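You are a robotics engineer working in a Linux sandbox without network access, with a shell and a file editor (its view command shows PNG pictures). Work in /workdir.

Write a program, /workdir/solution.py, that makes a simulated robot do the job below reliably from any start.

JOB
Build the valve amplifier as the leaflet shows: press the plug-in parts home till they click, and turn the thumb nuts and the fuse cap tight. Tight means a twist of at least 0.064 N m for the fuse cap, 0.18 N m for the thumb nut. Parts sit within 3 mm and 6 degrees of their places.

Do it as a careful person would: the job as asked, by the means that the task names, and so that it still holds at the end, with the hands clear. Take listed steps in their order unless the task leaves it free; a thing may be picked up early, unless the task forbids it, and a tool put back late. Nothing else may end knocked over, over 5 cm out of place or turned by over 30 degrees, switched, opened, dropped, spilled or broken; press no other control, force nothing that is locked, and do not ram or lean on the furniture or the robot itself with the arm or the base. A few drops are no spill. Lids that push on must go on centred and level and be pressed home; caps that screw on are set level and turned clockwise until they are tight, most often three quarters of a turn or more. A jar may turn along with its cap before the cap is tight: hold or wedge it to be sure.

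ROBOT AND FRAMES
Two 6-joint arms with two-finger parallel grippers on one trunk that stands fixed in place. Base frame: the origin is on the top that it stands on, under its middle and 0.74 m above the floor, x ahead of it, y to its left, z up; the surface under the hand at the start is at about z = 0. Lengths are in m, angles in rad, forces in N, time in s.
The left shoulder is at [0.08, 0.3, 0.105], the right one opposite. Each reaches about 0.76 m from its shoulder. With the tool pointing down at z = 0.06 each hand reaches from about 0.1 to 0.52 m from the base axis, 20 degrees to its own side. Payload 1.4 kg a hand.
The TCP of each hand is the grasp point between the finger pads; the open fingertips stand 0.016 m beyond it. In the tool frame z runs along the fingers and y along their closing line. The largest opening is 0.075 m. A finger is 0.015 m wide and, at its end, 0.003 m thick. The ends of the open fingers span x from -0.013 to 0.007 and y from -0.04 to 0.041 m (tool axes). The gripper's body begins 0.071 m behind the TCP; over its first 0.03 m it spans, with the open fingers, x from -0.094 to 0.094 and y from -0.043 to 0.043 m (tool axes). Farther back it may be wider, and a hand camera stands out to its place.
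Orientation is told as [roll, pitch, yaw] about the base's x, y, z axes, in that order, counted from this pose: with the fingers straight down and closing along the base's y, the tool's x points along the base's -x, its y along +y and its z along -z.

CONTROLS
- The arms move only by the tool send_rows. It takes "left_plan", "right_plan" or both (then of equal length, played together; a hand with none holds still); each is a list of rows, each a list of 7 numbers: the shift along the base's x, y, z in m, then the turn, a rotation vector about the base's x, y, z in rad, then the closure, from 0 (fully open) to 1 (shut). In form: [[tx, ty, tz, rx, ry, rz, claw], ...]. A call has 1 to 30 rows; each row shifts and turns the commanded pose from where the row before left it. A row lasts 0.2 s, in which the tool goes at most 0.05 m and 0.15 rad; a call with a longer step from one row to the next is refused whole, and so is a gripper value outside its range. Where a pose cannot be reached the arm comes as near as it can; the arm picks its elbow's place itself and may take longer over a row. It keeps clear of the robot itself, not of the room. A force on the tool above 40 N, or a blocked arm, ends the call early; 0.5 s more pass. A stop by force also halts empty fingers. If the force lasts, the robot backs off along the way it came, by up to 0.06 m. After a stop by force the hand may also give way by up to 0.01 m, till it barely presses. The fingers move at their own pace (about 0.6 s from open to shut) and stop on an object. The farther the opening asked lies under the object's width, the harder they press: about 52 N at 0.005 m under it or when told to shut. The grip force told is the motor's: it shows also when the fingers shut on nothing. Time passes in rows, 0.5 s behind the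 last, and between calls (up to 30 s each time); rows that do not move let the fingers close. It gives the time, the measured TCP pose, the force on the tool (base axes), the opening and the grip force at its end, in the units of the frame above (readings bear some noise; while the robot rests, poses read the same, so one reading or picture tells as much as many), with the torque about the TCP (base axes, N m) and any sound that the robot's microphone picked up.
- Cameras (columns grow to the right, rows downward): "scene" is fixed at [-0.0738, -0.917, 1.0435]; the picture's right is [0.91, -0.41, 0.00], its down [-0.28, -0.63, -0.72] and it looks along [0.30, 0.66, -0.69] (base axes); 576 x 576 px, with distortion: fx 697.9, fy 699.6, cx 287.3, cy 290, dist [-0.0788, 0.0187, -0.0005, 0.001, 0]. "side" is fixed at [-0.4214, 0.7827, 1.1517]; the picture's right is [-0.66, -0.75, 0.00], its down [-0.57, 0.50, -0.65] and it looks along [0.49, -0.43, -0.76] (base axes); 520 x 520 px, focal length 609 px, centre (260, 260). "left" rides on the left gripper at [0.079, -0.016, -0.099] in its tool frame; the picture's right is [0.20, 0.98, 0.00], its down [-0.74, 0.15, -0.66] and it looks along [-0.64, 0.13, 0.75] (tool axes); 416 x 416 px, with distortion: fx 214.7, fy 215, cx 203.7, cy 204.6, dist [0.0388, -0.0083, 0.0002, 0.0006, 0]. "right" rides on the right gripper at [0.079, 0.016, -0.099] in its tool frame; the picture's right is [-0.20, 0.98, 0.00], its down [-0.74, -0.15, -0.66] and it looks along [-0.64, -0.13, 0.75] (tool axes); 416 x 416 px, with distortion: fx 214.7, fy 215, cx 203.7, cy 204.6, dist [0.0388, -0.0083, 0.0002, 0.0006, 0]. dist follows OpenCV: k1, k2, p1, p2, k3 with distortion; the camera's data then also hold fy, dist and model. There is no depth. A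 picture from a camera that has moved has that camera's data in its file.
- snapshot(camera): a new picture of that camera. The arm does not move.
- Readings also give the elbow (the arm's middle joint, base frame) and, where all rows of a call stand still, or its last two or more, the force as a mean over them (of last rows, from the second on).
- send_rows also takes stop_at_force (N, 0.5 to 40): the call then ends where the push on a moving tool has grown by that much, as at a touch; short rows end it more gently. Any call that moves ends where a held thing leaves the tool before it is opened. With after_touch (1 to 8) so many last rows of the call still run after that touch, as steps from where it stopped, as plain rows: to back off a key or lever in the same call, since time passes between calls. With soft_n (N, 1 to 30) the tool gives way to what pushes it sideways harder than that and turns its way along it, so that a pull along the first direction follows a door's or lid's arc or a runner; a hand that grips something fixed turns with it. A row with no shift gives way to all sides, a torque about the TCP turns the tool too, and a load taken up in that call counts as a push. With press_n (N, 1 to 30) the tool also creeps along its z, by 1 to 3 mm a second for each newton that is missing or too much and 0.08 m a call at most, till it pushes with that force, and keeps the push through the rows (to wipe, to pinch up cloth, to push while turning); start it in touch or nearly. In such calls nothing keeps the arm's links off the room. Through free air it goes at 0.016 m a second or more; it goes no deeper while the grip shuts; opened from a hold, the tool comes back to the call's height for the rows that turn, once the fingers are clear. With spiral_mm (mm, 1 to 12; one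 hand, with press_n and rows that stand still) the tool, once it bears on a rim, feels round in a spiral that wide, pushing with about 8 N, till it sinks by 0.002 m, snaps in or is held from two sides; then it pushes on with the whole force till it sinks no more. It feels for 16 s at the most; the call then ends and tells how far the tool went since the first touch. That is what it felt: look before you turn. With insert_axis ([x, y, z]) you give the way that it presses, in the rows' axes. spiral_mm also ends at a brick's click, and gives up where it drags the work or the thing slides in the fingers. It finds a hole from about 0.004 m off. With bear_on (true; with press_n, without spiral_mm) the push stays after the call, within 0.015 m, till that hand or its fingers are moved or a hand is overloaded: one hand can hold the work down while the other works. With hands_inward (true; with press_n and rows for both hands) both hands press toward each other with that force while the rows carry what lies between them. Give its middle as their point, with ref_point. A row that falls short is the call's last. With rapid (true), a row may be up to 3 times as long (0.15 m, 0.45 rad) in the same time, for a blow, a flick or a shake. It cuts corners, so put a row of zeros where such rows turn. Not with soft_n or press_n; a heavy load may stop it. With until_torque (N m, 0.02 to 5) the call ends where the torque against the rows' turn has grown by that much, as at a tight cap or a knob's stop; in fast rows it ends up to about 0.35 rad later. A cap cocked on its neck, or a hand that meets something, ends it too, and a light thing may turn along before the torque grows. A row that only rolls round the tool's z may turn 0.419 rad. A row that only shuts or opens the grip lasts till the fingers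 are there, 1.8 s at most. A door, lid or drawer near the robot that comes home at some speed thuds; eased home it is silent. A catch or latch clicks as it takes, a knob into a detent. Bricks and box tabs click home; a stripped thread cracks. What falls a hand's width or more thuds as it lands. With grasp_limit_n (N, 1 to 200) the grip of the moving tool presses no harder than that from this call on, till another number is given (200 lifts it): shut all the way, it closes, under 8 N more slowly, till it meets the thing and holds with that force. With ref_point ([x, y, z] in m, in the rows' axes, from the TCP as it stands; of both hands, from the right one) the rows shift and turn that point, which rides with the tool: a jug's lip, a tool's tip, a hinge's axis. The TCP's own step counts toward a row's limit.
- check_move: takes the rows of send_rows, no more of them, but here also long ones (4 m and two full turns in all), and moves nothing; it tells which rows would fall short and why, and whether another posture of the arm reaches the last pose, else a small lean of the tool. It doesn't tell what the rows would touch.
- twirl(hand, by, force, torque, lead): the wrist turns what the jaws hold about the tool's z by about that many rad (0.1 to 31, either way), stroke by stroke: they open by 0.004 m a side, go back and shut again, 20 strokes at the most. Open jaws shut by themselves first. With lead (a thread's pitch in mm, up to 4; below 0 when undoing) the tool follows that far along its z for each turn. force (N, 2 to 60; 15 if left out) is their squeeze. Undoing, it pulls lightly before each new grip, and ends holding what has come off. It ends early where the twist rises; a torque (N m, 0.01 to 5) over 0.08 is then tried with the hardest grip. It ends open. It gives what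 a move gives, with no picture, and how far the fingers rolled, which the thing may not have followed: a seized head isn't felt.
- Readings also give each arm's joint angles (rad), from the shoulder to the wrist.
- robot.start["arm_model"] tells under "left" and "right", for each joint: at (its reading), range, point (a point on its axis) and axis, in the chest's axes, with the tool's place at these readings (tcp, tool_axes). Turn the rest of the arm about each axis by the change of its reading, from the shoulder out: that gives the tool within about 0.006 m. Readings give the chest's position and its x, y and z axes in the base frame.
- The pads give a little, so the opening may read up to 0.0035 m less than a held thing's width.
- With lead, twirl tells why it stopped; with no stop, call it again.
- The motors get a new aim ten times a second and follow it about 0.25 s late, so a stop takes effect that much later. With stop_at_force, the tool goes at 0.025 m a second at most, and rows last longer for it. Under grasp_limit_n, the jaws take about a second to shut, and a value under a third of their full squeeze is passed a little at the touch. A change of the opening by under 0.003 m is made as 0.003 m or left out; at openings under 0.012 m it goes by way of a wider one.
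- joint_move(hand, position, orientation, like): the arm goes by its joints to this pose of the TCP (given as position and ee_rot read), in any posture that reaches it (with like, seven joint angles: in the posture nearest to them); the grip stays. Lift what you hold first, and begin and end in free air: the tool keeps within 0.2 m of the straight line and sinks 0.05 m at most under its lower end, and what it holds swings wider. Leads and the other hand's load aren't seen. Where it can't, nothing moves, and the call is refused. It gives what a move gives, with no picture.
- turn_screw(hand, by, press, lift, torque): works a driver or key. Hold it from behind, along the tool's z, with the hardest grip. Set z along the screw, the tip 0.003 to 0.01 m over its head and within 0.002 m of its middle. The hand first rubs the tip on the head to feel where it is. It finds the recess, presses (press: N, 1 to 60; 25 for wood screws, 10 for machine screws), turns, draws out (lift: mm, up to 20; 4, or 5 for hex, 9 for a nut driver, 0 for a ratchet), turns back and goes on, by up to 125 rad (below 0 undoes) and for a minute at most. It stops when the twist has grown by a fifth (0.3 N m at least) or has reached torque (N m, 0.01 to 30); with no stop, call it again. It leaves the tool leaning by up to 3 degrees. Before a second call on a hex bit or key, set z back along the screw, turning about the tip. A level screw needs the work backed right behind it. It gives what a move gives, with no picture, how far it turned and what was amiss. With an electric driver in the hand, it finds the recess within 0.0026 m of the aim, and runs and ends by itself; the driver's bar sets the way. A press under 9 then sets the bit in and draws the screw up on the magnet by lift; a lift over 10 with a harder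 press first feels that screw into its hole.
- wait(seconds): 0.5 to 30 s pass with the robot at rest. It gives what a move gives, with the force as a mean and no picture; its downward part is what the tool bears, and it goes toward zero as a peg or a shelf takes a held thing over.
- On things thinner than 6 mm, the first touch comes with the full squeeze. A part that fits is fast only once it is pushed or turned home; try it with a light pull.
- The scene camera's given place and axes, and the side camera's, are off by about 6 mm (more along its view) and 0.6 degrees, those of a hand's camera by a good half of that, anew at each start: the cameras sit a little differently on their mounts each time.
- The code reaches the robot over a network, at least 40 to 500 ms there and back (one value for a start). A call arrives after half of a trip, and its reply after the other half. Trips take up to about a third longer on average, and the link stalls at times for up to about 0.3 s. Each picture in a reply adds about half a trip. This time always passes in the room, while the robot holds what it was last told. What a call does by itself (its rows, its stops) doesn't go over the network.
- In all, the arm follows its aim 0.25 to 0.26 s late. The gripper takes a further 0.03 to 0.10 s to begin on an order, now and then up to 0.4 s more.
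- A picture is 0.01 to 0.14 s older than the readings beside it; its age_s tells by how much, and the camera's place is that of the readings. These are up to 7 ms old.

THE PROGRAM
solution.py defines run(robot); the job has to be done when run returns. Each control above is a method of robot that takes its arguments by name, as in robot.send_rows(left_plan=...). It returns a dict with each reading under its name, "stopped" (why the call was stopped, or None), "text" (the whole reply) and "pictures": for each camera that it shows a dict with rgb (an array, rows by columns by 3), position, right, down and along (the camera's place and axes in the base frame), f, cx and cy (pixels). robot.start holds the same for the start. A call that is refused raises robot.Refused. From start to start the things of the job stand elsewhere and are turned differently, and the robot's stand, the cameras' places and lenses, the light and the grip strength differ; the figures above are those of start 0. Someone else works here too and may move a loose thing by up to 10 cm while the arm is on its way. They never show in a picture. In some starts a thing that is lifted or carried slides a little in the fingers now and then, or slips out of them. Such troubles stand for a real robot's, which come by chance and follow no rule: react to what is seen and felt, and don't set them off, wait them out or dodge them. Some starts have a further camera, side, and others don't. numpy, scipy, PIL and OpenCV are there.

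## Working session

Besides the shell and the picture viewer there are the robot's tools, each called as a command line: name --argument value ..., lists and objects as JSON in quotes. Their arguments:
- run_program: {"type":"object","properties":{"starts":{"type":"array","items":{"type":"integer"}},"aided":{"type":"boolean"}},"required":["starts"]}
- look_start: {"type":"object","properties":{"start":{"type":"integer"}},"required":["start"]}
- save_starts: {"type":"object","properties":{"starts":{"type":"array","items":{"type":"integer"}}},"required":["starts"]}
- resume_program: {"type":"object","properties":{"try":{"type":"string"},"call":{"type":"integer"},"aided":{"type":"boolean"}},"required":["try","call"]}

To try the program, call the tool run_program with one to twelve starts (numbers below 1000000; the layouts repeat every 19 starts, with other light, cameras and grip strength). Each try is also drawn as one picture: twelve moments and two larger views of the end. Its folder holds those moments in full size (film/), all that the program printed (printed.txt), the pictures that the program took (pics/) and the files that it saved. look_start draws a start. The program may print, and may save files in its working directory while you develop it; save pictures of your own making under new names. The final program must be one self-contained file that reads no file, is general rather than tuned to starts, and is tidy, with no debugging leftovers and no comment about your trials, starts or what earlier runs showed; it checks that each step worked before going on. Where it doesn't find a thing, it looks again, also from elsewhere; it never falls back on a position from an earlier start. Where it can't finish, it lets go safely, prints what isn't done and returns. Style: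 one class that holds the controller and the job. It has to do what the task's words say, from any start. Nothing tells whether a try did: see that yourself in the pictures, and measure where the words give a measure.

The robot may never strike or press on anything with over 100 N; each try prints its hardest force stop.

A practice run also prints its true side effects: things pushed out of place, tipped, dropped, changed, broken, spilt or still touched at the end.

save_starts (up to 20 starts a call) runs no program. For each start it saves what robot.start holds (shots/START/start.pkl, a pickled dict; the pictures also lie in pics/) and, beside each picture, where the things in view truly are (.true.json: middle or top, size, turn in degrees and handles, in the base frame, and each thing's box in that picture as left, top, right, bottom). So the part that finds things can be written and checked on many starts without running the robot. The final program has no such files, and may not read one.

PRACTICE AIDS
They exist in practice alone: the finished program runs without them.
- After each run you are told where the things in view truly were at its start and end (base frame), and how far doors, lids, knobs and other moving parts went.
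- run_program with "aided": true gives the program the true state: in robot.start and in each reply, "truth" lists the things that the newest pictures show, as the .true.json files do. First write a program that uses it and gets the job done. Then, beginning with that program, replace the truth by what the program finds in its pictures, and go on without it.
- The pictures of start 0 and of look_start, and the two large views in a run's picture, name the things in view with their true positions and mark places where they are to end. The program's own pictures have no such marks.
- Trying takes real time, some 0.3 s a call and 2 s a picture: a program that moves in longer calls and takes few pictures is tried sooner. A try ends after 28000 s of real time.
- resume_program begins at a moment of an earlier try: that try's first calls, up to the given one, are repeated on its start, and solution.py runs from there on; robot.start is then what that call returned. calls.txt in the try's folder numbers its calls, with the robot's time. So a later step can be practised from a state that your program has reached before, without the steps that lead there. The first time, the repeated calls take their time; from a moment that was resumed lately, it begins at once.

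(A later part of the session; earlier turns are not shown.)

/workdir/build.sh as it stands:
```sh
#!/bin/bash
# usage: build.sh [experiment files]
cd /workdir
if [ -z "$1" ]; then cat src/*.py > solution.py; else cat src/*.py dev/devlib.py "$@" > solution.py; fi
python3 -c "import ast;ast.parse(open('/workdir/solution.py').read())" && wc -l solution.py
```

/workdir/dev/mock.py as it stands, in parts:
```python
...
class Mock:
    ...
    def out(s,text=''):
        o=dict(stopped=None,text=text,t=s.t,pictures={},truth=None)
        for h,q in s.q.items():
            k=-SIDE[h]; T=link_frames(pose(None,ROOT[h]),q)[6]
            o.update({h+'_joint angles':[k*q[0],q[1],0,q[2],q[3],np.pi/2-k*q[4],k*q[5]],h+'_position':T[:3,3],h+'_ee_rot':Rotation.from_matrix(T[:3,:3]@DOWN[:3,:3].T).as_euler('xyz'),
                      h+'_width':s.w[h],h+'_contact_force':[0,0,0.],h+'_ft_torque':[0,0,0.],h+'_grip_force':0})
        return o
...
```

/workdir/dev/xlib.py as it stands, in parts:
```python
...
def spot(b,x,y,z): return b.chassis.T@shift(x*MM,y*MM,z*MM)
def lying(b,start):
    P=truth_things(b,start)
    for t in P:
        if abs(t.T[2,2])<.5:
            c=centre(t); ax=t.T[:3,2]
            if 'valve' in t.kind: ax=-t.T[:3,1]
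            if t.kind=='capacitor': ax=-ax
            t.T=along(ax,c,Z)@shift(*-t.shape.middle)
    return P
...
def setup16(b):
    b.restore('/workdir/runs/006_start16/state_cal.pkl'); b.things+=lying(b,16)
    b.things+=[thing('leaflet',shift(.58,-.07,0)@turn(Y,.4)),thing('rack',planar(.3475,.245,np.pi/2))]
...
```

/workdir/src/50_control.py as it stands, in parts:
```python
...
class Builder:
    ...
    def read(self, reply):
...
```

```bash
cd /workdir && cat src/70_fit* src/80_job* dev/x14.py dev/devlib.py
```

```text
    # ------------------------------------------------------------ fitting

    def sight(self, hand):
        """Looks, and trims the arm's place so that the chassis is where the camera sees it."""
        view, arm = self.look(hand), self.arms[hand]
        fit = fit_edges(self.chassis, [view], self.about(self.chassis), view.T, [.005] * 3 + [.0012] * 3, (5, 3, 2, 2))
        self.note("sight", hand, fit)
        if fit.share > .45:
            correction = self.chassis.T @ inverse(fit.T)
            arm.trim, view.T = correction @ arm.trim, correction @ view.T
            self.read(self.reply)
        return view

    def aim_at(self, hand, seat):
        """The tool's pose, nearest to its present one, that puts the held part at this pose."""
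        arm = self.arms[hand]
        side = arm.load.T[:3, 0]
        if arm.load.kind == "guard":
            side = seat[:3, 0] * np.sign(seat[:3, 0] @ side)
        return along(seat[:3, 2], seat[:3, 3], side) @ inverse(arm.grip)

    def height(self, hand):
        """The height of the held part's foot, or of the empty hand's TCP."""
        return (self.arms[hand].load.T if self.arms[hand].load else self.tool(hand))[2, 3]

    def bring(self, hand, place):
        """Takes the held part to hover over its place, turned so that the hand has room all the way down."""
        arm = self.arms[hand]
        kind = arm.load.kind
        tools = place @ spins(kind, 90) @ inverse(arm.grip)
        rates, tools = self.rate_place(hand, kind, tools, slack=True), shift(z=PARTS[kind].over + .014) @ tools
        rates += .1 * abs(np.nan_to_num(self.reach(hand, tools)[:, 5]))
        self.note("bring", kind, round(rates.min(), 1))
        if np.isinf(rates.min()):
            raise RuntimeError(f"the {hand} hand has no room at the {kind}'s place")
        self.park(OTHER[hand])
        self.travel(hand, self.reach(hand, tools[rates.argmin()]), rest=2)
        for hover in (.008, .004):
            self.check_load(hand, self.sight(hand))
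            T = self.aim_at(hand, shift(z=PARTS[kind].over + hover) @ place)
            self.glide(hand, T, pace=.4, rest=1)
        self.settle(hand, T, arm.grip[2, 3], .5 * MM)

    def lower(self, hand, T, floor):
        """Lets the held part down till it bears on something or its foot is at floor, and gives its height.

        T is the tool's pose with the foot at height zero.
        """
        goal = self.height(hand)
        while goal > floor and self.height(hand) < goal + 2.3 * MM:
            goal -= 2 * MM
            if not self.drive(hand, [self.reach_or_fail(hand, shift(z=goal) @ T)], pace=.15, rest=1, touch=True):
                break
        return self.height(hand)

    def rub(self, hand, place, ahead):
        """Slides the held part to and fro on what it bears on, lane by lane; tells whether it dropped."""
        arm, T, level = self.arms[hand], self.aim_at(hand, place), self.height(hand)
        sweep, across, pulls = PARTS[arm.load.kind].sweep, np.cross(Z, ahead), [2., 2.]
        for count, lane in enumerate((0, .2, -.2, -.4, 0, .4, .6, .2, -.3, -.6, -.8, -.4, .4, .8, 1, -1)):
            spot = sweep * ((-1) ** count * (1 + count / 24) * ahead + lane * across)
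            way = unit(spot - (arm.load.T - place)[:3, 3] * [1, 1, 0])
            self.bear(hand, pose(None, spot + level * Z) @ T, pulls[count % 2] * way - 10 * Z, pace=.2)
            end = (arm.load.T - place)[:3, 3]
            self.slid(count, pulls[count % 2], end @ ahead, end @ across, end[2] - level)
            if end[2] < level - 1.6 * MM or self.clicked:
                return True
            pulls[count % 2] = np.clip(pulls[count % 2] + 300 * (spot - end) @ way, 0, 8)
        return False

    def slide_down(self, hand, place):
        """Takes a part that has entered its place down till it bears on something, and gives its height."""
        T, spec = self.aim_at(hand, place), PARTS[self.arms[hand].load.kind]
        if spec.rest + .009 < self.height(hand) and spec.over == spec.entry:
            self.glide(hand, shift(z=spec.rest + .006) @ T, rest=1, stop_at_force=25)
        return self.lower(hand, T, spec.rest - .009)

    def feel_in(self, hand, place):
        """Sets the held part down beside the mouth of its place and works it in; tells whether it got down."""
        T, spec = self.aim_at(hand, place), PARTS[self.arms[hand].load.kind]
        ahead = unit(T[:3, 0] * [1, 1, 0])
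        beside, deep = pose(None, -spec.sweep * ahead) @ T, spec.entry - (.009 if spec.glass else .0035)
        self.glide(hand, shift(z=spec.entry + .003) @ beside, pace=.3, rest=1)
        entered = self.lower(hand, beside, deep - .003) < deep
        self.trace(hand, "set down", place)
        for way in (ahead, np.cross(Z, ahead), -np.cross(Z, ahead)):
            if not (entered or self.clicked or self.rub(hand, place, way)):
                return False
            if self.clicked or self.slide_down(hand, place) < spec.rest + (.006 if spec.glass else .003) or self.clicked:
                return True
            self.trace(hand, "stuck", place)
            entered = False
        return False

    def press(self, hand, T, forces, tip):
        """Bears down ever harder with the point tip beyond the TCP, till something clicks; T is the tool's pose at no height."""
        for force in forces:
            if not self.clicked:
                self.bear(hand, shift(z=self.tool(hand)[2, 3] - T[2, 3]) @ T, -force * Z, tip)
                self.trace(hand, "press %d" % force, T)
        return self.clicked

    def release(self, hand, place):
        """Eases off, lets the part go where it is, and lifts the hand clear of it."""
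        item = self.arms[hand].load
        self.drive(hand, [self.posture(hand)], pace=.3)
        item.T, item.fitted = along(Z, place[:3, 3] + PARTS[item.kind].seat * Z, item.T[:3, 0]), True
        self.let_go(hand, shift(z=clearing(item.kind)) @ self.tool(hand), .012)

    def withdraw(self, hand):
        """Eases off and lifts the held part out of its place."""
        self.drive(hand, [self.posture(hand)], pace=.3)
        rise = PARTS[self.arms[hand].load.kind].over + .012 - self.height(hand)
        self.glide(hand, shift(z=max(rise, .006)) @ self.tool(hand), pace=.3, rest=1)

    def insert(self, hand, place):
        """Puts the held part into its place, presses it home if it is a plug-in part, and lets it go."""
        arm = self.arms[hand]
        item, spec = arm.load, PARTS[arm.load.kind]
        for _ in range(3):
            self.bring(hand, place)
            self.clicked = False
            down = self.feel_in(hand, place)
            self.trace(hand, "felt %s" % down, place)
            if spec.fix == "press" and (down or spec.glass):
                self.press(hand, self.aim_at(hand, place), (12, 17, 22, 26), inverse(self.tool(hand)) @ item.T[:, 3])
            if down or self.clicked:
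                return self.release(hand, place)
            self.withdraw(hand)
        raise RuntimeError(f"the {item.kind} does not go into its place")

    def push_home(self, item, place):
        """Presses with both fingertips on the top of a part that has not clicked yet."""
        spec, top = PARTS[item.kind], 2 * item.shape.middle[2]
        leans = np.array([0, -8, -15, 8, 16]) * DEG
        tools = (place @ turns()[:, None] @ np.array([grasp(spec.seat + top, lean, .016) for lean in leans])).reshape(-1, 4, 4)
        width = .5 * spec.width
        rates = [self.rate_lines(hand, shifts(Z, (-.004, .02)) @ tools[:, None], width, [item]) + np.tile(4 * abs(leans), 24) for hand in HANDS]
        if np.isinf(np.min(rates)):
            raise RuntimeError(f"no hand has room to press the {item.kind}")
        side, k = np.unravel_index(np.argmin(rates), np.shape(rates))
        hand, T = HANDS[side], tools[k]
        self.park(OTHER[hand])
        self.set_fingers(hand, width)
        self.travel(hand, self.reach(hand, shift(z=.02) @ T), rest=2)
        self.sight(hand)
        self.glide(hand, shift(z=.008) @ T, rest=1)
        self.settle(hand, shift(z=.008) @ T, .016)
        self.lower(hand, shift(z=-T[2, 3]) @ T, T[2, 3] - .012)
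        self.press(hand, T, (15, 21, 27, 33, 33), [0, 0, .016, 1])
        self.drive(hand, [self.posture(hand)], pace=.3)
        self.glide(hand, shift(z=.02) @ T)
        if not self.clicked:
            raise RuntimeError(f"the {item.kind} does not click home")

    def plan_strokes(self, item, place):
        """The hand and its poses on the longest clear stroke clockwise round a nut or cap at height zero."""
        spec, best = PARTS[item.kind], Record(cost=np.inf)
        grasps, costs = top_grasps(item.kind)
        for hand, (held, cost) in itertools.product(HANDS, zip(grasps, costs)):
            tools = place @ turns(72)[::-1] @ held
            rates = self.rate_lines(hand, shifts(Z, (spec.seat, spec.seat + .008)) @ tools[:, None], spec.width + .012, [item])
            roll = self.reach(hand, shift(z=spec.seat) @ tools)[:, 5]
            good = (rates < 2) & (abs(np.roll(roll, -1) - roll) < .5)
            for first in np.nonzero(good & ~np.roll(good, 1))[0]:
                some = (first + np.arange(np.argmin(np.roll(good, -first)))) % 72
                total = 60 / len(some) + cost / 2 + rates[some].mean()
                if total < best.cost:
                    best = Record(cost=total, hand=hand, tools=tools[some], lean=held)
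        if np.isinf(best.cost):
            raise RuntimeError(f"no hand has room to turn the {item.kind}")
        return best

    def tighten(self, item, place):
        """Turns a nut or cap clockwise, stroke by stroke, till it has twice withstood more than the twist asked for."""
        spec, plan = PARTS[item.kind], self.plan_strokes(item, place)
        hand, arm, thread = plan.hand, self.arms[plan.hand], THREADS[item.kind]
        self.note("strokes", hand, (5 * len(plan.tools), tw(plan.lean)))
        self.park(OTHER[hand])
        arm.claw = 1 - (spec.width + .012) / OPEN
        self.travel(hand, self.reach(hand, shift(z=spec.rest + .025) @ plan.tools[0]), rest=2)
        self.sight(hand)
        self.close_in(hand, shift(z=spec.rest) @ plan.tools[0])
        turned, stops = 0., 0
        while True:
            tools = shift(z=max(spec.rest - turned / (2 * np.pi) * thread.pitch, spec.seat)) @ plan.tools
            self.set_fingers(hand, 0, grasp_limit_n=thread.squeeze)
            if abs(arm.width - spec.width) > .003:
                self.set_fingers(hand, spec.width + .012)
                raise RuntimeError(f"the {hand} hand misses the {item.kind} that it is to turn")
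            done = self.drive(hand, self.reach(hand, tools[1:]), pace=.5 if stops else 1, touch=True, until_torque=thread.torque)
            steps = int(np.argmax(tools[:, :3, 0] @ self.tool(hand)[:3, 0]))
            self.stroke(hand, item, done, steps * 5, tools[steps])
            turned, stops = turned + steps * 5 * DEG, 0 if done else 1 + stops * (steps < 9)
            self.drive(hand, [self.reach(hand, tools[steps])], pace=.5)
            self.set_fingers(hand, spec.width + .012)
            if stops == 2 or turned > 2 * np.pi * ((spec.rest - spec.seat) / thread.pitch + 4):
                break
            self.drive(hand, self.reach(hand, tools[steps::-1]), rest=1)
            self.settle(hand, tools[0], tries=1)
        self.glide(hand, shift(z=.03) @ self.tool(hand))
        if stops < 2:
            raise RuntimeError(f"the {item.kind} does not get tight")

    # ------------------------------------------------------------ the job

    def do_step(self, kind, number):
        """Fits one part; where an earlier attempt has got it into its place, only makes it fast."""
        place = self.chassis.T @ shift(*PARTS[kind].places[number])
        item = self.fitted.get((kind, number))
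        if item is None:
            hand = self.fetch(kind, place)
            item = self.arms[hand].load
            self.insert(hand, place)
            self.fitted[kind, number] = item
        if PARTS[kind].fix == "screw":
            self.tighten(item, place)
        elif PARTS[kind].fix == "press" and not self.clicked:
            self.push_home(item, place)


    def free_hands(self):
        """Brings both arms back from whatever they were at: empty fingers draw back, and a held part is set down."""
        self.reply = self.read(self.robot.wait(seconds=1))
        for hand, arm in self.arms.items():
            if not self.holds(hand):
                arm.load = None
                if arm.claw == 1:
                    self.set_fingers(hand, min(arm.width + .014, OPEN))
                back = self.reach(hand, self.tool(hand) @ shifts(-Z, (.015, .03)))
                if not self.is_clear(hand, [self.posture(hand)], .02) and joint_margin(back).min() > 0:
                    self.drive(hand, back, pace=.5)
        for hand, arm in self.arms.items():
            if arm.load:
                self.park(OTHER[hand])
                self.set_down(hand)
                self.in_work = None

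    def recover(self):
        """Frees the hands, and looks for the part that they were at."""
        self.free_hands()
        if self.in_work is not None and not self.in_work.fitted:
            self.search(self.in_work)
        self.in_work = None

    def persist(self, action, *arguments, attempts=8):
        """Tries something again and again, with a recovery after each failure."""
        for attempt in range(attempts):
            try:
                if attempt:
                    self.recover()
                return action(*arguments)
            except (RuntimeError, self.robot.Refused) as trouble:
                self.note("TROUBLE", "", trouble)
                print(f"Trouble: {trouble}.")
        raise RuntimeError("too many failures")

    def run(self):
        steps = list(STEPS)
        try:
            for action in (self.find_chassis, self.calibrate, self.survey):
                self.persist(action)
            while steps:
                self.persist(self.do_step, *steps[0])
                steps.pop(0)
        except RuntimeError:
            print("Not done:", ", ".join(f"{kind} {number + 1}" for kind, number in steps))
        for action, arguments in ((self.free_hands, ()), (self.park, ("left",)), (self.park, ("right",))):
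            try:
                action(*arguments)
            except (RuntimeError, self.robot.Refused) as trouble:
                print(f"Trouble: {trouble}.")


def run(robot):
    Builder(robot).run()

_step=Builder.do_step
def do_step(b,kind,k):
    log('=====',kind,k,'t',b.robot.last.get('t') or b.reply['t']); b.tag=kind
    if not os.path.exists('state_%s%d.pkl'%(kind.replace(' ',''),k)): b.checkpoint('%s%d'%(kind.replace(' ',''),k))
    _step(b,kind,k)
    if hasattr(b,'F'): tr(b,min(HANDS,key=lambda h:np.linalg.norm(b.tool(h)[:3,3]-centre(b.fitted[kind,k]))),b.fitted[kind,k])
_survey=Builder.survey
def survey(b):
    first=not hasattr(b,'surveyed'); b.surveyed=1; b.tag='survey'
    if first: setF(b,b.robot)
    _survey(b); log('SURVEY',{k:b.surplus(k) for k in PARTS if b.surplus(k)})
    if first: b.checkpoint('survey')
Dev.do_step=do_step; Dev.survey=survey
def job(b): b.run(); print('fitted',len(b.fitted))
def run(robot): guarded(Dev(robot), job)

# ======== development only
import pickle, time, json
np.set_printoptions(precision=1, suppress=True, linewidth=200)
class Spy:
    def __init__(s, robot):
        s._r = robot; s.Refused=getattr(robot,'Refused',KeyError); s.start = robot.start; s.calls = []; s.n = 0; s.last = robot.start; s.f = open('calls_log.txt', 'w')
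    def __getattr__(s, name):
        f = getattr(s._r, name)
        def g(**kw):
            o = f(**kw); s.n += 1; s.last = o
            opts = {k: (v if not k.endswith('_plan') else len(v)) for k, v in kw.items()}
            extra = [l for l in o.get('text', '').split('\n') if not l.startswith(('left', 'right', 'chest', 't:'))]
            odd=[l for l in extra if name!='snapshot' and not l.startswith(('stops so far','heard: snap')) and 'torque grew' not in l and l.strip()]
            if odd: log('   TEXT n',s.n,name,str(odd)[:300])
            print(s.n, 't=%s' % o.get('t'), name, opts, o.get('stopped'), extra if name != 'snapshot' else '', file=s.f, flush=True)
            return o
        return g
LOG = open('log.txt', 'w')
def log(*a): print(*a, file=LOG, flush=True)
def mm(T): return (np.asarray(T)[:3, 3] * 1e3).round(1)
def tw(T): d = to_twist(T); return np.r_[d[:3] / DEG, d[3:] * 1e3].round(1)
class Stream:
    def __init__(s, name): s.f = open(name, 'wb'); s.n = 0
    def append(s, d): pickle.dump(d, s.f); s.f.flush(); s.n += 1
    def __len__(s): return s.n
class Dev(Builder):
    reply = None
    def __init__(s, robot):
        s.views = Stream('views.pkl'); s.lags = []; s.truth = robot.start.get('truth'); s.tag = ''
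        super().__init__(Spy(robot)); s.reply = robot.start
    def look(s, camera):
        v = super().look(camera); o = s.robot.last; s.truth = o.get('truth')
        s.views.append(dict(tag=s.tag, n=s.robot.n, camera=camera, rgb=o['pictures'][camera]['rgb'], lens=vars(v.lens), T=v.T, mat=v.mat, mask=np.packbits(v.mask), truth=s.truth,
                            arms={h: dict(motor=a.motor, way=a.way, width=a.width, tool=s.tool(h), grip=a.grip, load=a.load and a.load.kind, mount=a.model.mount) for h, a in s.arms.items()},
                            things=[(t.kind, t.T) for t in s.things]))
        return v
    def drive(s, hand, *legs, **kw):
        a = s.arms[hand]; m0, w0 = a.motor, a.way; r = super().drive(hand, *legs, **kw)
        s.lags.append(dict(hand=hand, m0=m0, w0=w0, m1=a.motor, w1=a.way, done=r, n=s.robot.n, err=legs[-1][-1] - s.posture(hand), load=a.load and a.load.kind, F=a.force, M=a.torque, kw=kw)); return r
    def save(s):
        pickle.dump(dict(lags=s.lags), open('dev.pkl', 'wb'))
    def state(s):
        return dict(arms={h: {**vars(a), 'model': vars(a.model), 'load': [id(t) for t in s.things].index(id(a.load)) if a.load else None} for h, a in s.arms.items()},
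                    things=[{k: v for k, v in vars(t).items() if k not in ('shape','rivals')} for t in s.things], fitted={k:[id(t) for t in s.things].index(id(v)) for k,v in s.fitted.items()}, cameras=s.cameras, mats=s.mats, lenses={k: vars(l) for k, l in s.lenses.items()})
    def checkpoint(s, name):
        pickle.dump(s.state(), open(f'state_{name}.pkl', 'wb')); log('CHECKPOINT', name, 'call', s.robot.n)
    def restore(s, path):
        d = pickle.load(open(path, 'rb')); s.things = [Record(**{'fitted':False,'known_end':False,'gain':0,'rivals':[],**t}, shape=SHAPES[t['kind']]) for t in d['things']]; s.cameras = d['cameras']; s.lenses = {k: Record(**l) for k, l in d['lenses'].items()}
        s.chassis = [t for t in s.things if t.kind == 'chassis'][0]; s.room = [t for t in s.things if t.kind == 'room'][0]; s.mats = d.get('mats', s.mats)
        s.fitted={k:s.things[i] for k,i in d.get('fitted',{}).items()}
        for h, a in d['arms'].items():
            s.arms[h] = Record(**{**a, 'model': Record(**a['model']), 'load': None if a['load'] is None else s.things[a['load']]})
def guarded(b, f):
    import traceback
    t = time.time()
    try: f(b)
    except Exception: traceback.print_exc(); log(traceback.format_exc())
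    finally: b.save(); print('wall %.0f cpu %.0f calls %d pics %d' % (time.time() - t, time.process_time(), b.robot.n, len(b.views)))
def _note(s, what, kind, fit):
    if what=='blob': return log('  blob', kind.grid[kind.cells].mean(0)[:2]*1e3, int(kind.area*1e6), fit and (fit.kind, int(fit.gain), round(fit.density,2), round(float(fit.T[2,2]))))
    if what=='TROUBLE':
        import traceback; return log('TROUBLE n',s.robot.n,fit,[f.name for f in traceback.extract_tb(fit.__traceback__)][1:])
    if not hasattr(fit,'motion'): return log('  ', what, kind, fit)
    log('  ', what, kind, tw(fit.motion), '%.2f' % fit.share, fit.count)
def _trace(s, hand, what, place, peek=False):
    a = s.arms[hand]; r = s.reply; t = None
    if not a.load: return log(what,'n',s.robot.n,'z %.1f'%(s.height(hand)*1e3),'F',a.force,'clicked',s.clicked)
    if what.startswith('press'): place=s.place
    s.place=place
    if peek and a.load and s.truth is not None and hasattr(s, 'F'):
        if s.robot.last.get('truth') is None or 'pictures' not in s.robot.last or not s.robot.last['pictures']: s.look(hand)
        t = truth_of(s, a.load.kind, centre(a.load))
    p = apply(inverse(s.chassis.T), place[:3, 3]) * [1, 1, 0] * 1e3
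    log(what, 'n', s.robot.n, 'mid', apply(inverse(s.chassis.T), centre(a.load)) * 1e3 - p if a.load else '', 'TR', t and (t[1] - p, t[5], t[7]), 'F', a.force, 'M', np.round(a.torque * 100), 'w %.1f' % (a.width * 1e3),
        [l[:200] for l in r['text'].split('\n') if not l.startswith(('left', 'right', 'chest', 't:'))] or '')
Dev.note = _note; Dev.trace = _trace
def _slid(s, count, pull, x, y, z): print('[%.1fN %.1f %.1f %.1f]' % (pull, x * 1e3, y * 1e3, z * 1e3), end='', file=LOG, flush=True)
Dev.slid = _slid
def _stroke(s, hand, item, done, deg, T):
    a=s.arms[hand]; r=s.reply; log('   stroke',deg,'done',done,'err',tw(inverse(T)@s.tool(hand)),'F',a.force,'M',np.round(a.torque*100),'w %.1f'%(a.width*1e3),r['stopped'] or '',[l for l in r['text'].split('\n') if l.startswith('heard')] or '')
Dev.stroke=_stroke
```

```bash
cd /workdir && python3 - <<'E'
import ast,glob
def names(f):
    t=ast.parse(open(f).read()); out=set()
    for n in t.body:
        if isinstance(n,(ast.FunctionDef,ast.ClassDef)): out.add(n.name)
        elif isinstance(n,ast.Assign):
            for x in n.targets:
                for y in ast.walk(x):
                    if isinstance(y,ast.Name): out.add(y.id)
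    return out
open('/tmp/all.py','w').write(''.join(open(f).read() for f in sorted(glob.glob('src/*.py'))))
S=names('/tmp/all.py')
for f in ('dev/devlib.py','dev/xlib.py','dev/x14.py','dev/mock.py'): print(f,S&names(f))
E
sed -i 's/def lying(b,start)/def lying_truth(b,start)/; s/b.things+=lying(b,16)/b.things+=lying_truth(b,16)/' dev/xlib.py; cat dev/m1.py dev/m1.sh dev/mock.py; grep -n "lying" dev/*.py | head
```

```text
dev/devlib.py set()
dev/xlib.py {'lying'}
dev/x14.py {'run'}
dev/mock.py set()
# offline planning over layouts with the stand-in: m1.py layouts...
__name__='x'; exec(open('/workdir/dev/mock.py').read())
def fake(b):
    b.locate=lambda item,view:True; b.check_load=lambda h,v:0; b.sight=lambda h:0; b.look=lambda c:0; b.survey=b.search=lambda *a:0
    def inspect(it): it.known_end=True
    b.inspect=inspect
    def feel_in(h,P): b.glide(h,b.aim_at(h,shift(z=PARTS[b.arms[h].load.kind].entry-.005)@P)); return True
    def slide_down(h,P): b.glide(h,b.aim_at(h,shift(z=PARTS[b.arms[h].load.kind].rest)@P)); return b.height(h)
    old=b.travel
    def travel(h,goal,margin=.012,**kw):
        try: old(h,goal,margin,**kw)
        except RuntimeError:
            if os.environ.get('D'):
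                a=b.arms[h]; W=max(a.width,OPEN*(1-a.claw)); print('   TRAVEL',h,margin,a.load and a.load.kind)
                for q in (b.posture(h),goal):
                    g=b.gaps(h,[q],b.surroundings(),W,b.load_balls(a.load,a.grip),b.other_balls(h))[0]; k=g.argmin(); c,r=b.balls(h,q,W,b.load_balls(a.load,a.grip))
                    d=[(round(gap_to_solids(c[k+3][None],r[k+3],solids_of([t]))[0]*1e3),t.kind) for t in b.things if t is not a.load]
                    print('     q',q.round(2).tolist(),'jm %.2f'%joint_margin(q-a.model.zero),'tcp',mm(link_frames(b.root(h),q)[6]),'gap %.1f'%(g.min()*1e3),'ball',k+3,c[k+3]*1e3,min(d))
            raise
    b.travel=travel
    b.feel_in=lambda h,P: slide_down(h,P)>0
for L in map(int,sys.argv[1:]):
    m=Mock(); b=Dev(m); m.b=b; b.restore(f'/workdir/dev/states/{L}.pkl'); sync(m,b); fake(b); notes=[]; b.note=lambda *a:notes.append(a); t0=time.time(); out=[]
    for kind,k in STEPS:
        P=b.chassis.T@shift(*PARTS[kind].places[k]); notes.clear(); s=''
        try:
            h=b.fetch(kind,P); it=b.arms[h].load; b.insert(h,P)
            if PARTS[kind].fix=='screw': p=b.plan_strokes(it,P); s=' %s%d@%d'%(p.hand[0],5*len(p.tools),round(math.asin(p.lean[2,0])/DEG))
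        except RuntimeError as e:
            import traceback; s=' !!'+str(e)+str([f.name for f in traceback.extract_tb(e.__traceback__)][1:]); b.checkpoint(f'fail_{L}_{kind[:3]}{k}')
            for a in b.arms.values():
                if a.load: b.forget([a.load]); a.load=None
            b.things.append(thing(kind,shift(z=PARTS[kind].seat)@P)); b.things[-1].fitted=True
            for hh in HANDS: m.q[hh]=m.cmd[hh]=PARKED[hh].copy(); m.w[hh]=OPEN; b.arms[hh].claw=0; b.read(m.out()); b.arms[hh].aim=b.arms[hh].motor
        f=notes[0][2]; best=min(f.values(),key=lambda x:x[1]); r=[n[2] for n in notes if n[0]=='route']; rl=[n[2] for n in notes if n[0] in('relay','spot')]; br=[n[2] for n in notes if n[0]=='bring']
        if rl: out.append('R'*(len(rl)//2)+''.join('(%s %s)'%(n[1],n[2][1]) for n in notes if n[0]=='relay' and n[2][1]>5))
        if best[1]>2.5 or '!!' in s or (s and int(s[2:].split('@')[0])<100) or (r and r[-1][1]>4) or (br and br[0]>2): out.append(f" {kind}{k} fit{best[1]} route{r[-1][1] if r else ''} bring{br}{s};")
    print(L,'%.0fs'%m.t,'cpu %.0f'%(time.time()-t0),''.join(out).replace('np.float64','').replace("'",''),flush=True)
cd /workdir; cp solution.py /tmp/sol_mock.py; A=(); B=(); i=0; for s in "$@"; do if (( i%2 )); then B+=($s); else A+=($s); fi; i=$((i+1)); done
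export OMP_NUM_THREADS=1 OPENBLAS_NUM_THREADS=1 SOL=/tmp/sol_mock.py
python3 dev/m1.py "${A[@]}" > /tmp/o1 2>&1 & python3 dev/m1.py "${B[@]}" > /tmp/o2 2>&1; wait; cat /tmp/o1 /tmp/o2 | sort -n
# runs solution.py's job on a kinematic stand-in; usage: mock.py [state.pkl]
import sys,os,pickle
os.makedirs('/tmp/mock',exist_ok=True); os.chdir('/tmp/mock')
exec(open(os.environ.get('SOL','/workdir/solution.py')).read())
class Mock:
    Refused=KeyError
    def __init__(s,start=16):
        d=pickle.load(open(f'/workdir/shots/{start}/start.pkl','rb')); s.pics=d['pictures']; s.b=None; s.t=0; s.rows=0
        s.q={h:np.array([0,.433,1.274,1.426,0,0.]) for h in HANDS}; s.cmd=dict(s.q); s.w={h:OPEN for h in HANDS}; s.start={**s.out(),'pictures':s.pics}
    def out(s,text=''):
        o=dict(stopped=None,text=text,t=s.t,pictures={},truth=None)
        for h,q in s.q.items():
            k=-SIDE[h]; T=link_frames(pose(None,ROOT[h]),q)[6]
            o.update({h+'_joint angles':[k*q[0],q[1],0,q[2],q[3],np.pi/2-k*q[4],k*q[5]],h+'_position':T[:3,3],h+'_ee_rot':Rotation.from_matrix(T[:3,:3]@DOWN[:3,:3].T).as_euler('xyz'),
                      h+'_width':s.w[h],h+'_contact_force':[0,0,0.],h+'_ft_torque':[0,0,0.],h+'_grip_force':0})
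        return o
    def send_rows(s,left_plan=None,right_plan=None,**kw):
        for h,rows in (('left',left_plan),('right',right_plan)):
            if not rows: continue
            assert len(rows)<=30; k=3 if kw.get('rapid') else 1
            T=link_frames(pose(None,ROOT[h]),s.cmd[h])[6]
            for r in rows:
                assert np.linalg.norm(r[:3])<=.05*k and np.linalg.norm(r[3:6])<=.15*k and 0<=r[6]<=1,r
                T=pose(from_twist([*r[3:6],0,0,0])[:3,:3]@T[:3,:3],T[:3,3]+r[:3]); q=joint_angles(pose(None,ROOT[h]),T)
                if joint_margin(q)<-.1 and os.environ.get('V'): print('MOCK out of range',h,q)
                if np.isnan(q).any(): continue
                s.cmd[h]=q; s.q[h]=np.clip(s.q[h],q-FRICTION,q+FRICTION)
            w=OPEN*(1-rows[-1][6]); s.t+=.2*len(rows)+.8
            if w<.001:
                if s.w[h]>.001 and not s.b.arms[h].load:
                    p=s.b.tool(h)[:3,3]; t=min([t for t in s.b.things if t.kind in PARTS],key=lambda t:gap_to_solids(p[None],0,solids_of([t]),1.)[0]); s.w[h]=PARTS[t.kind].width
                elif s.b.arms[h].load: s.w[h]=PARTS[s.b.arms[h].load.kind].width
            else: s.w[h]=w
        return s.out('heard: snap')
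    def snapshot(s,camera):
        o=s.out(); o['pictures']={camera:{**s.pics[camera],'rgb':s.pics[camera]['rgb']*0}}; return o
    def wait(s,seconds): return s.out()
def sync(m,b):
    for h,a in b.arms.items(): m.q[h]=a.motor.copy(); m.cmd[h]=a.aim.copy(); m.w[h]=a.width
if __name__=='__main__':
    m=Mock(); b=Dev(m); m.b=b; old=b.restore
    def restore(p): old(p); sync(m,b)
    b.restore=restore; guarded(b,job); print('sim time %.0f'%m.t)
dev/f4.py:1:# re-identifies lying parts from the close end views
dev/f5.py:1:# collects lying parts with their close views
dev/xlib.py:56:def lying_truth(b,start):
dev/xlib.py:69:    b.restore('/workdir/runs/006_start16/state_cal.pkl'); b.things+=lying_truth(b,16)
```

```bash
cd /workdir && ./build.sh dev/xlib.py dev/x14.py && D=1 timeout 560 dev/m1.sh $(seq 0 18) | cut -c1-600
```

```text
2221 solution.py
0 671s cpu 19 RRR output valve1 fit1.1 route4.6 bring[(0.2)];R nut2 fit2.6 route3.6 bring[(1.7)] l80@-15;
1 651s cpu 17 R capacitor0 fit0.6 route4.2 bring[(1.6)];R
2 769s cpu 25 RRRRRRR
3 803s cpu 25 RRRRRRRR
4 864s cpu 27 RRRRRRRRRRRR
5 736s cpu 20 RRRRRRR(nut inf) knob1 fit1.1 route4.1 bring[(0.2)];
6 655s cpu 23 RRR
7 617s cpu 17 RR knob0 fit4.1 route4.1 bring[(2.6)];
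8 705s cpu 21 R rectifier0 fit1.3 route4.5 bring[(0.0)];RR input valve0 fit0.6 route4.1 bring[(1.0)];RR(output valve inf)(output valve inf) output valve1 fit1.1 routeinf bring[] !!no hand gets hold of the output valve[fetch, relay];RRR
9 822s cpu 27 RRRRRRRRRRR knob1 fit2.7 route2.7 bring[(1.4)];
10 781s cpu 27 RRRRRRRRRR
11 643s cpu 24 RR(input valve inf)(input valve 6.6)
12 833s cpu 26 RRRRRRRRR nut3 fit1.6 route bring[] !!no nut is to be seen[fetch];R
13 644s cpu 23 RR
14 649s cpu 24 RRR(knob inf)
15 648s cpu 21 R transformer1 fit2.8 route2.8 bring[(0.8)]; nut1 fit2.7 route2.7 bring[(0.8)] r75@-15;R(rectifier 5.4)
16 637s cpu 18 RR
17 656s cpu 17 RRRR
18 703s cpu 20 RRRR output valve1 fit0.8 route4.4 bring[(0.6)];R
```

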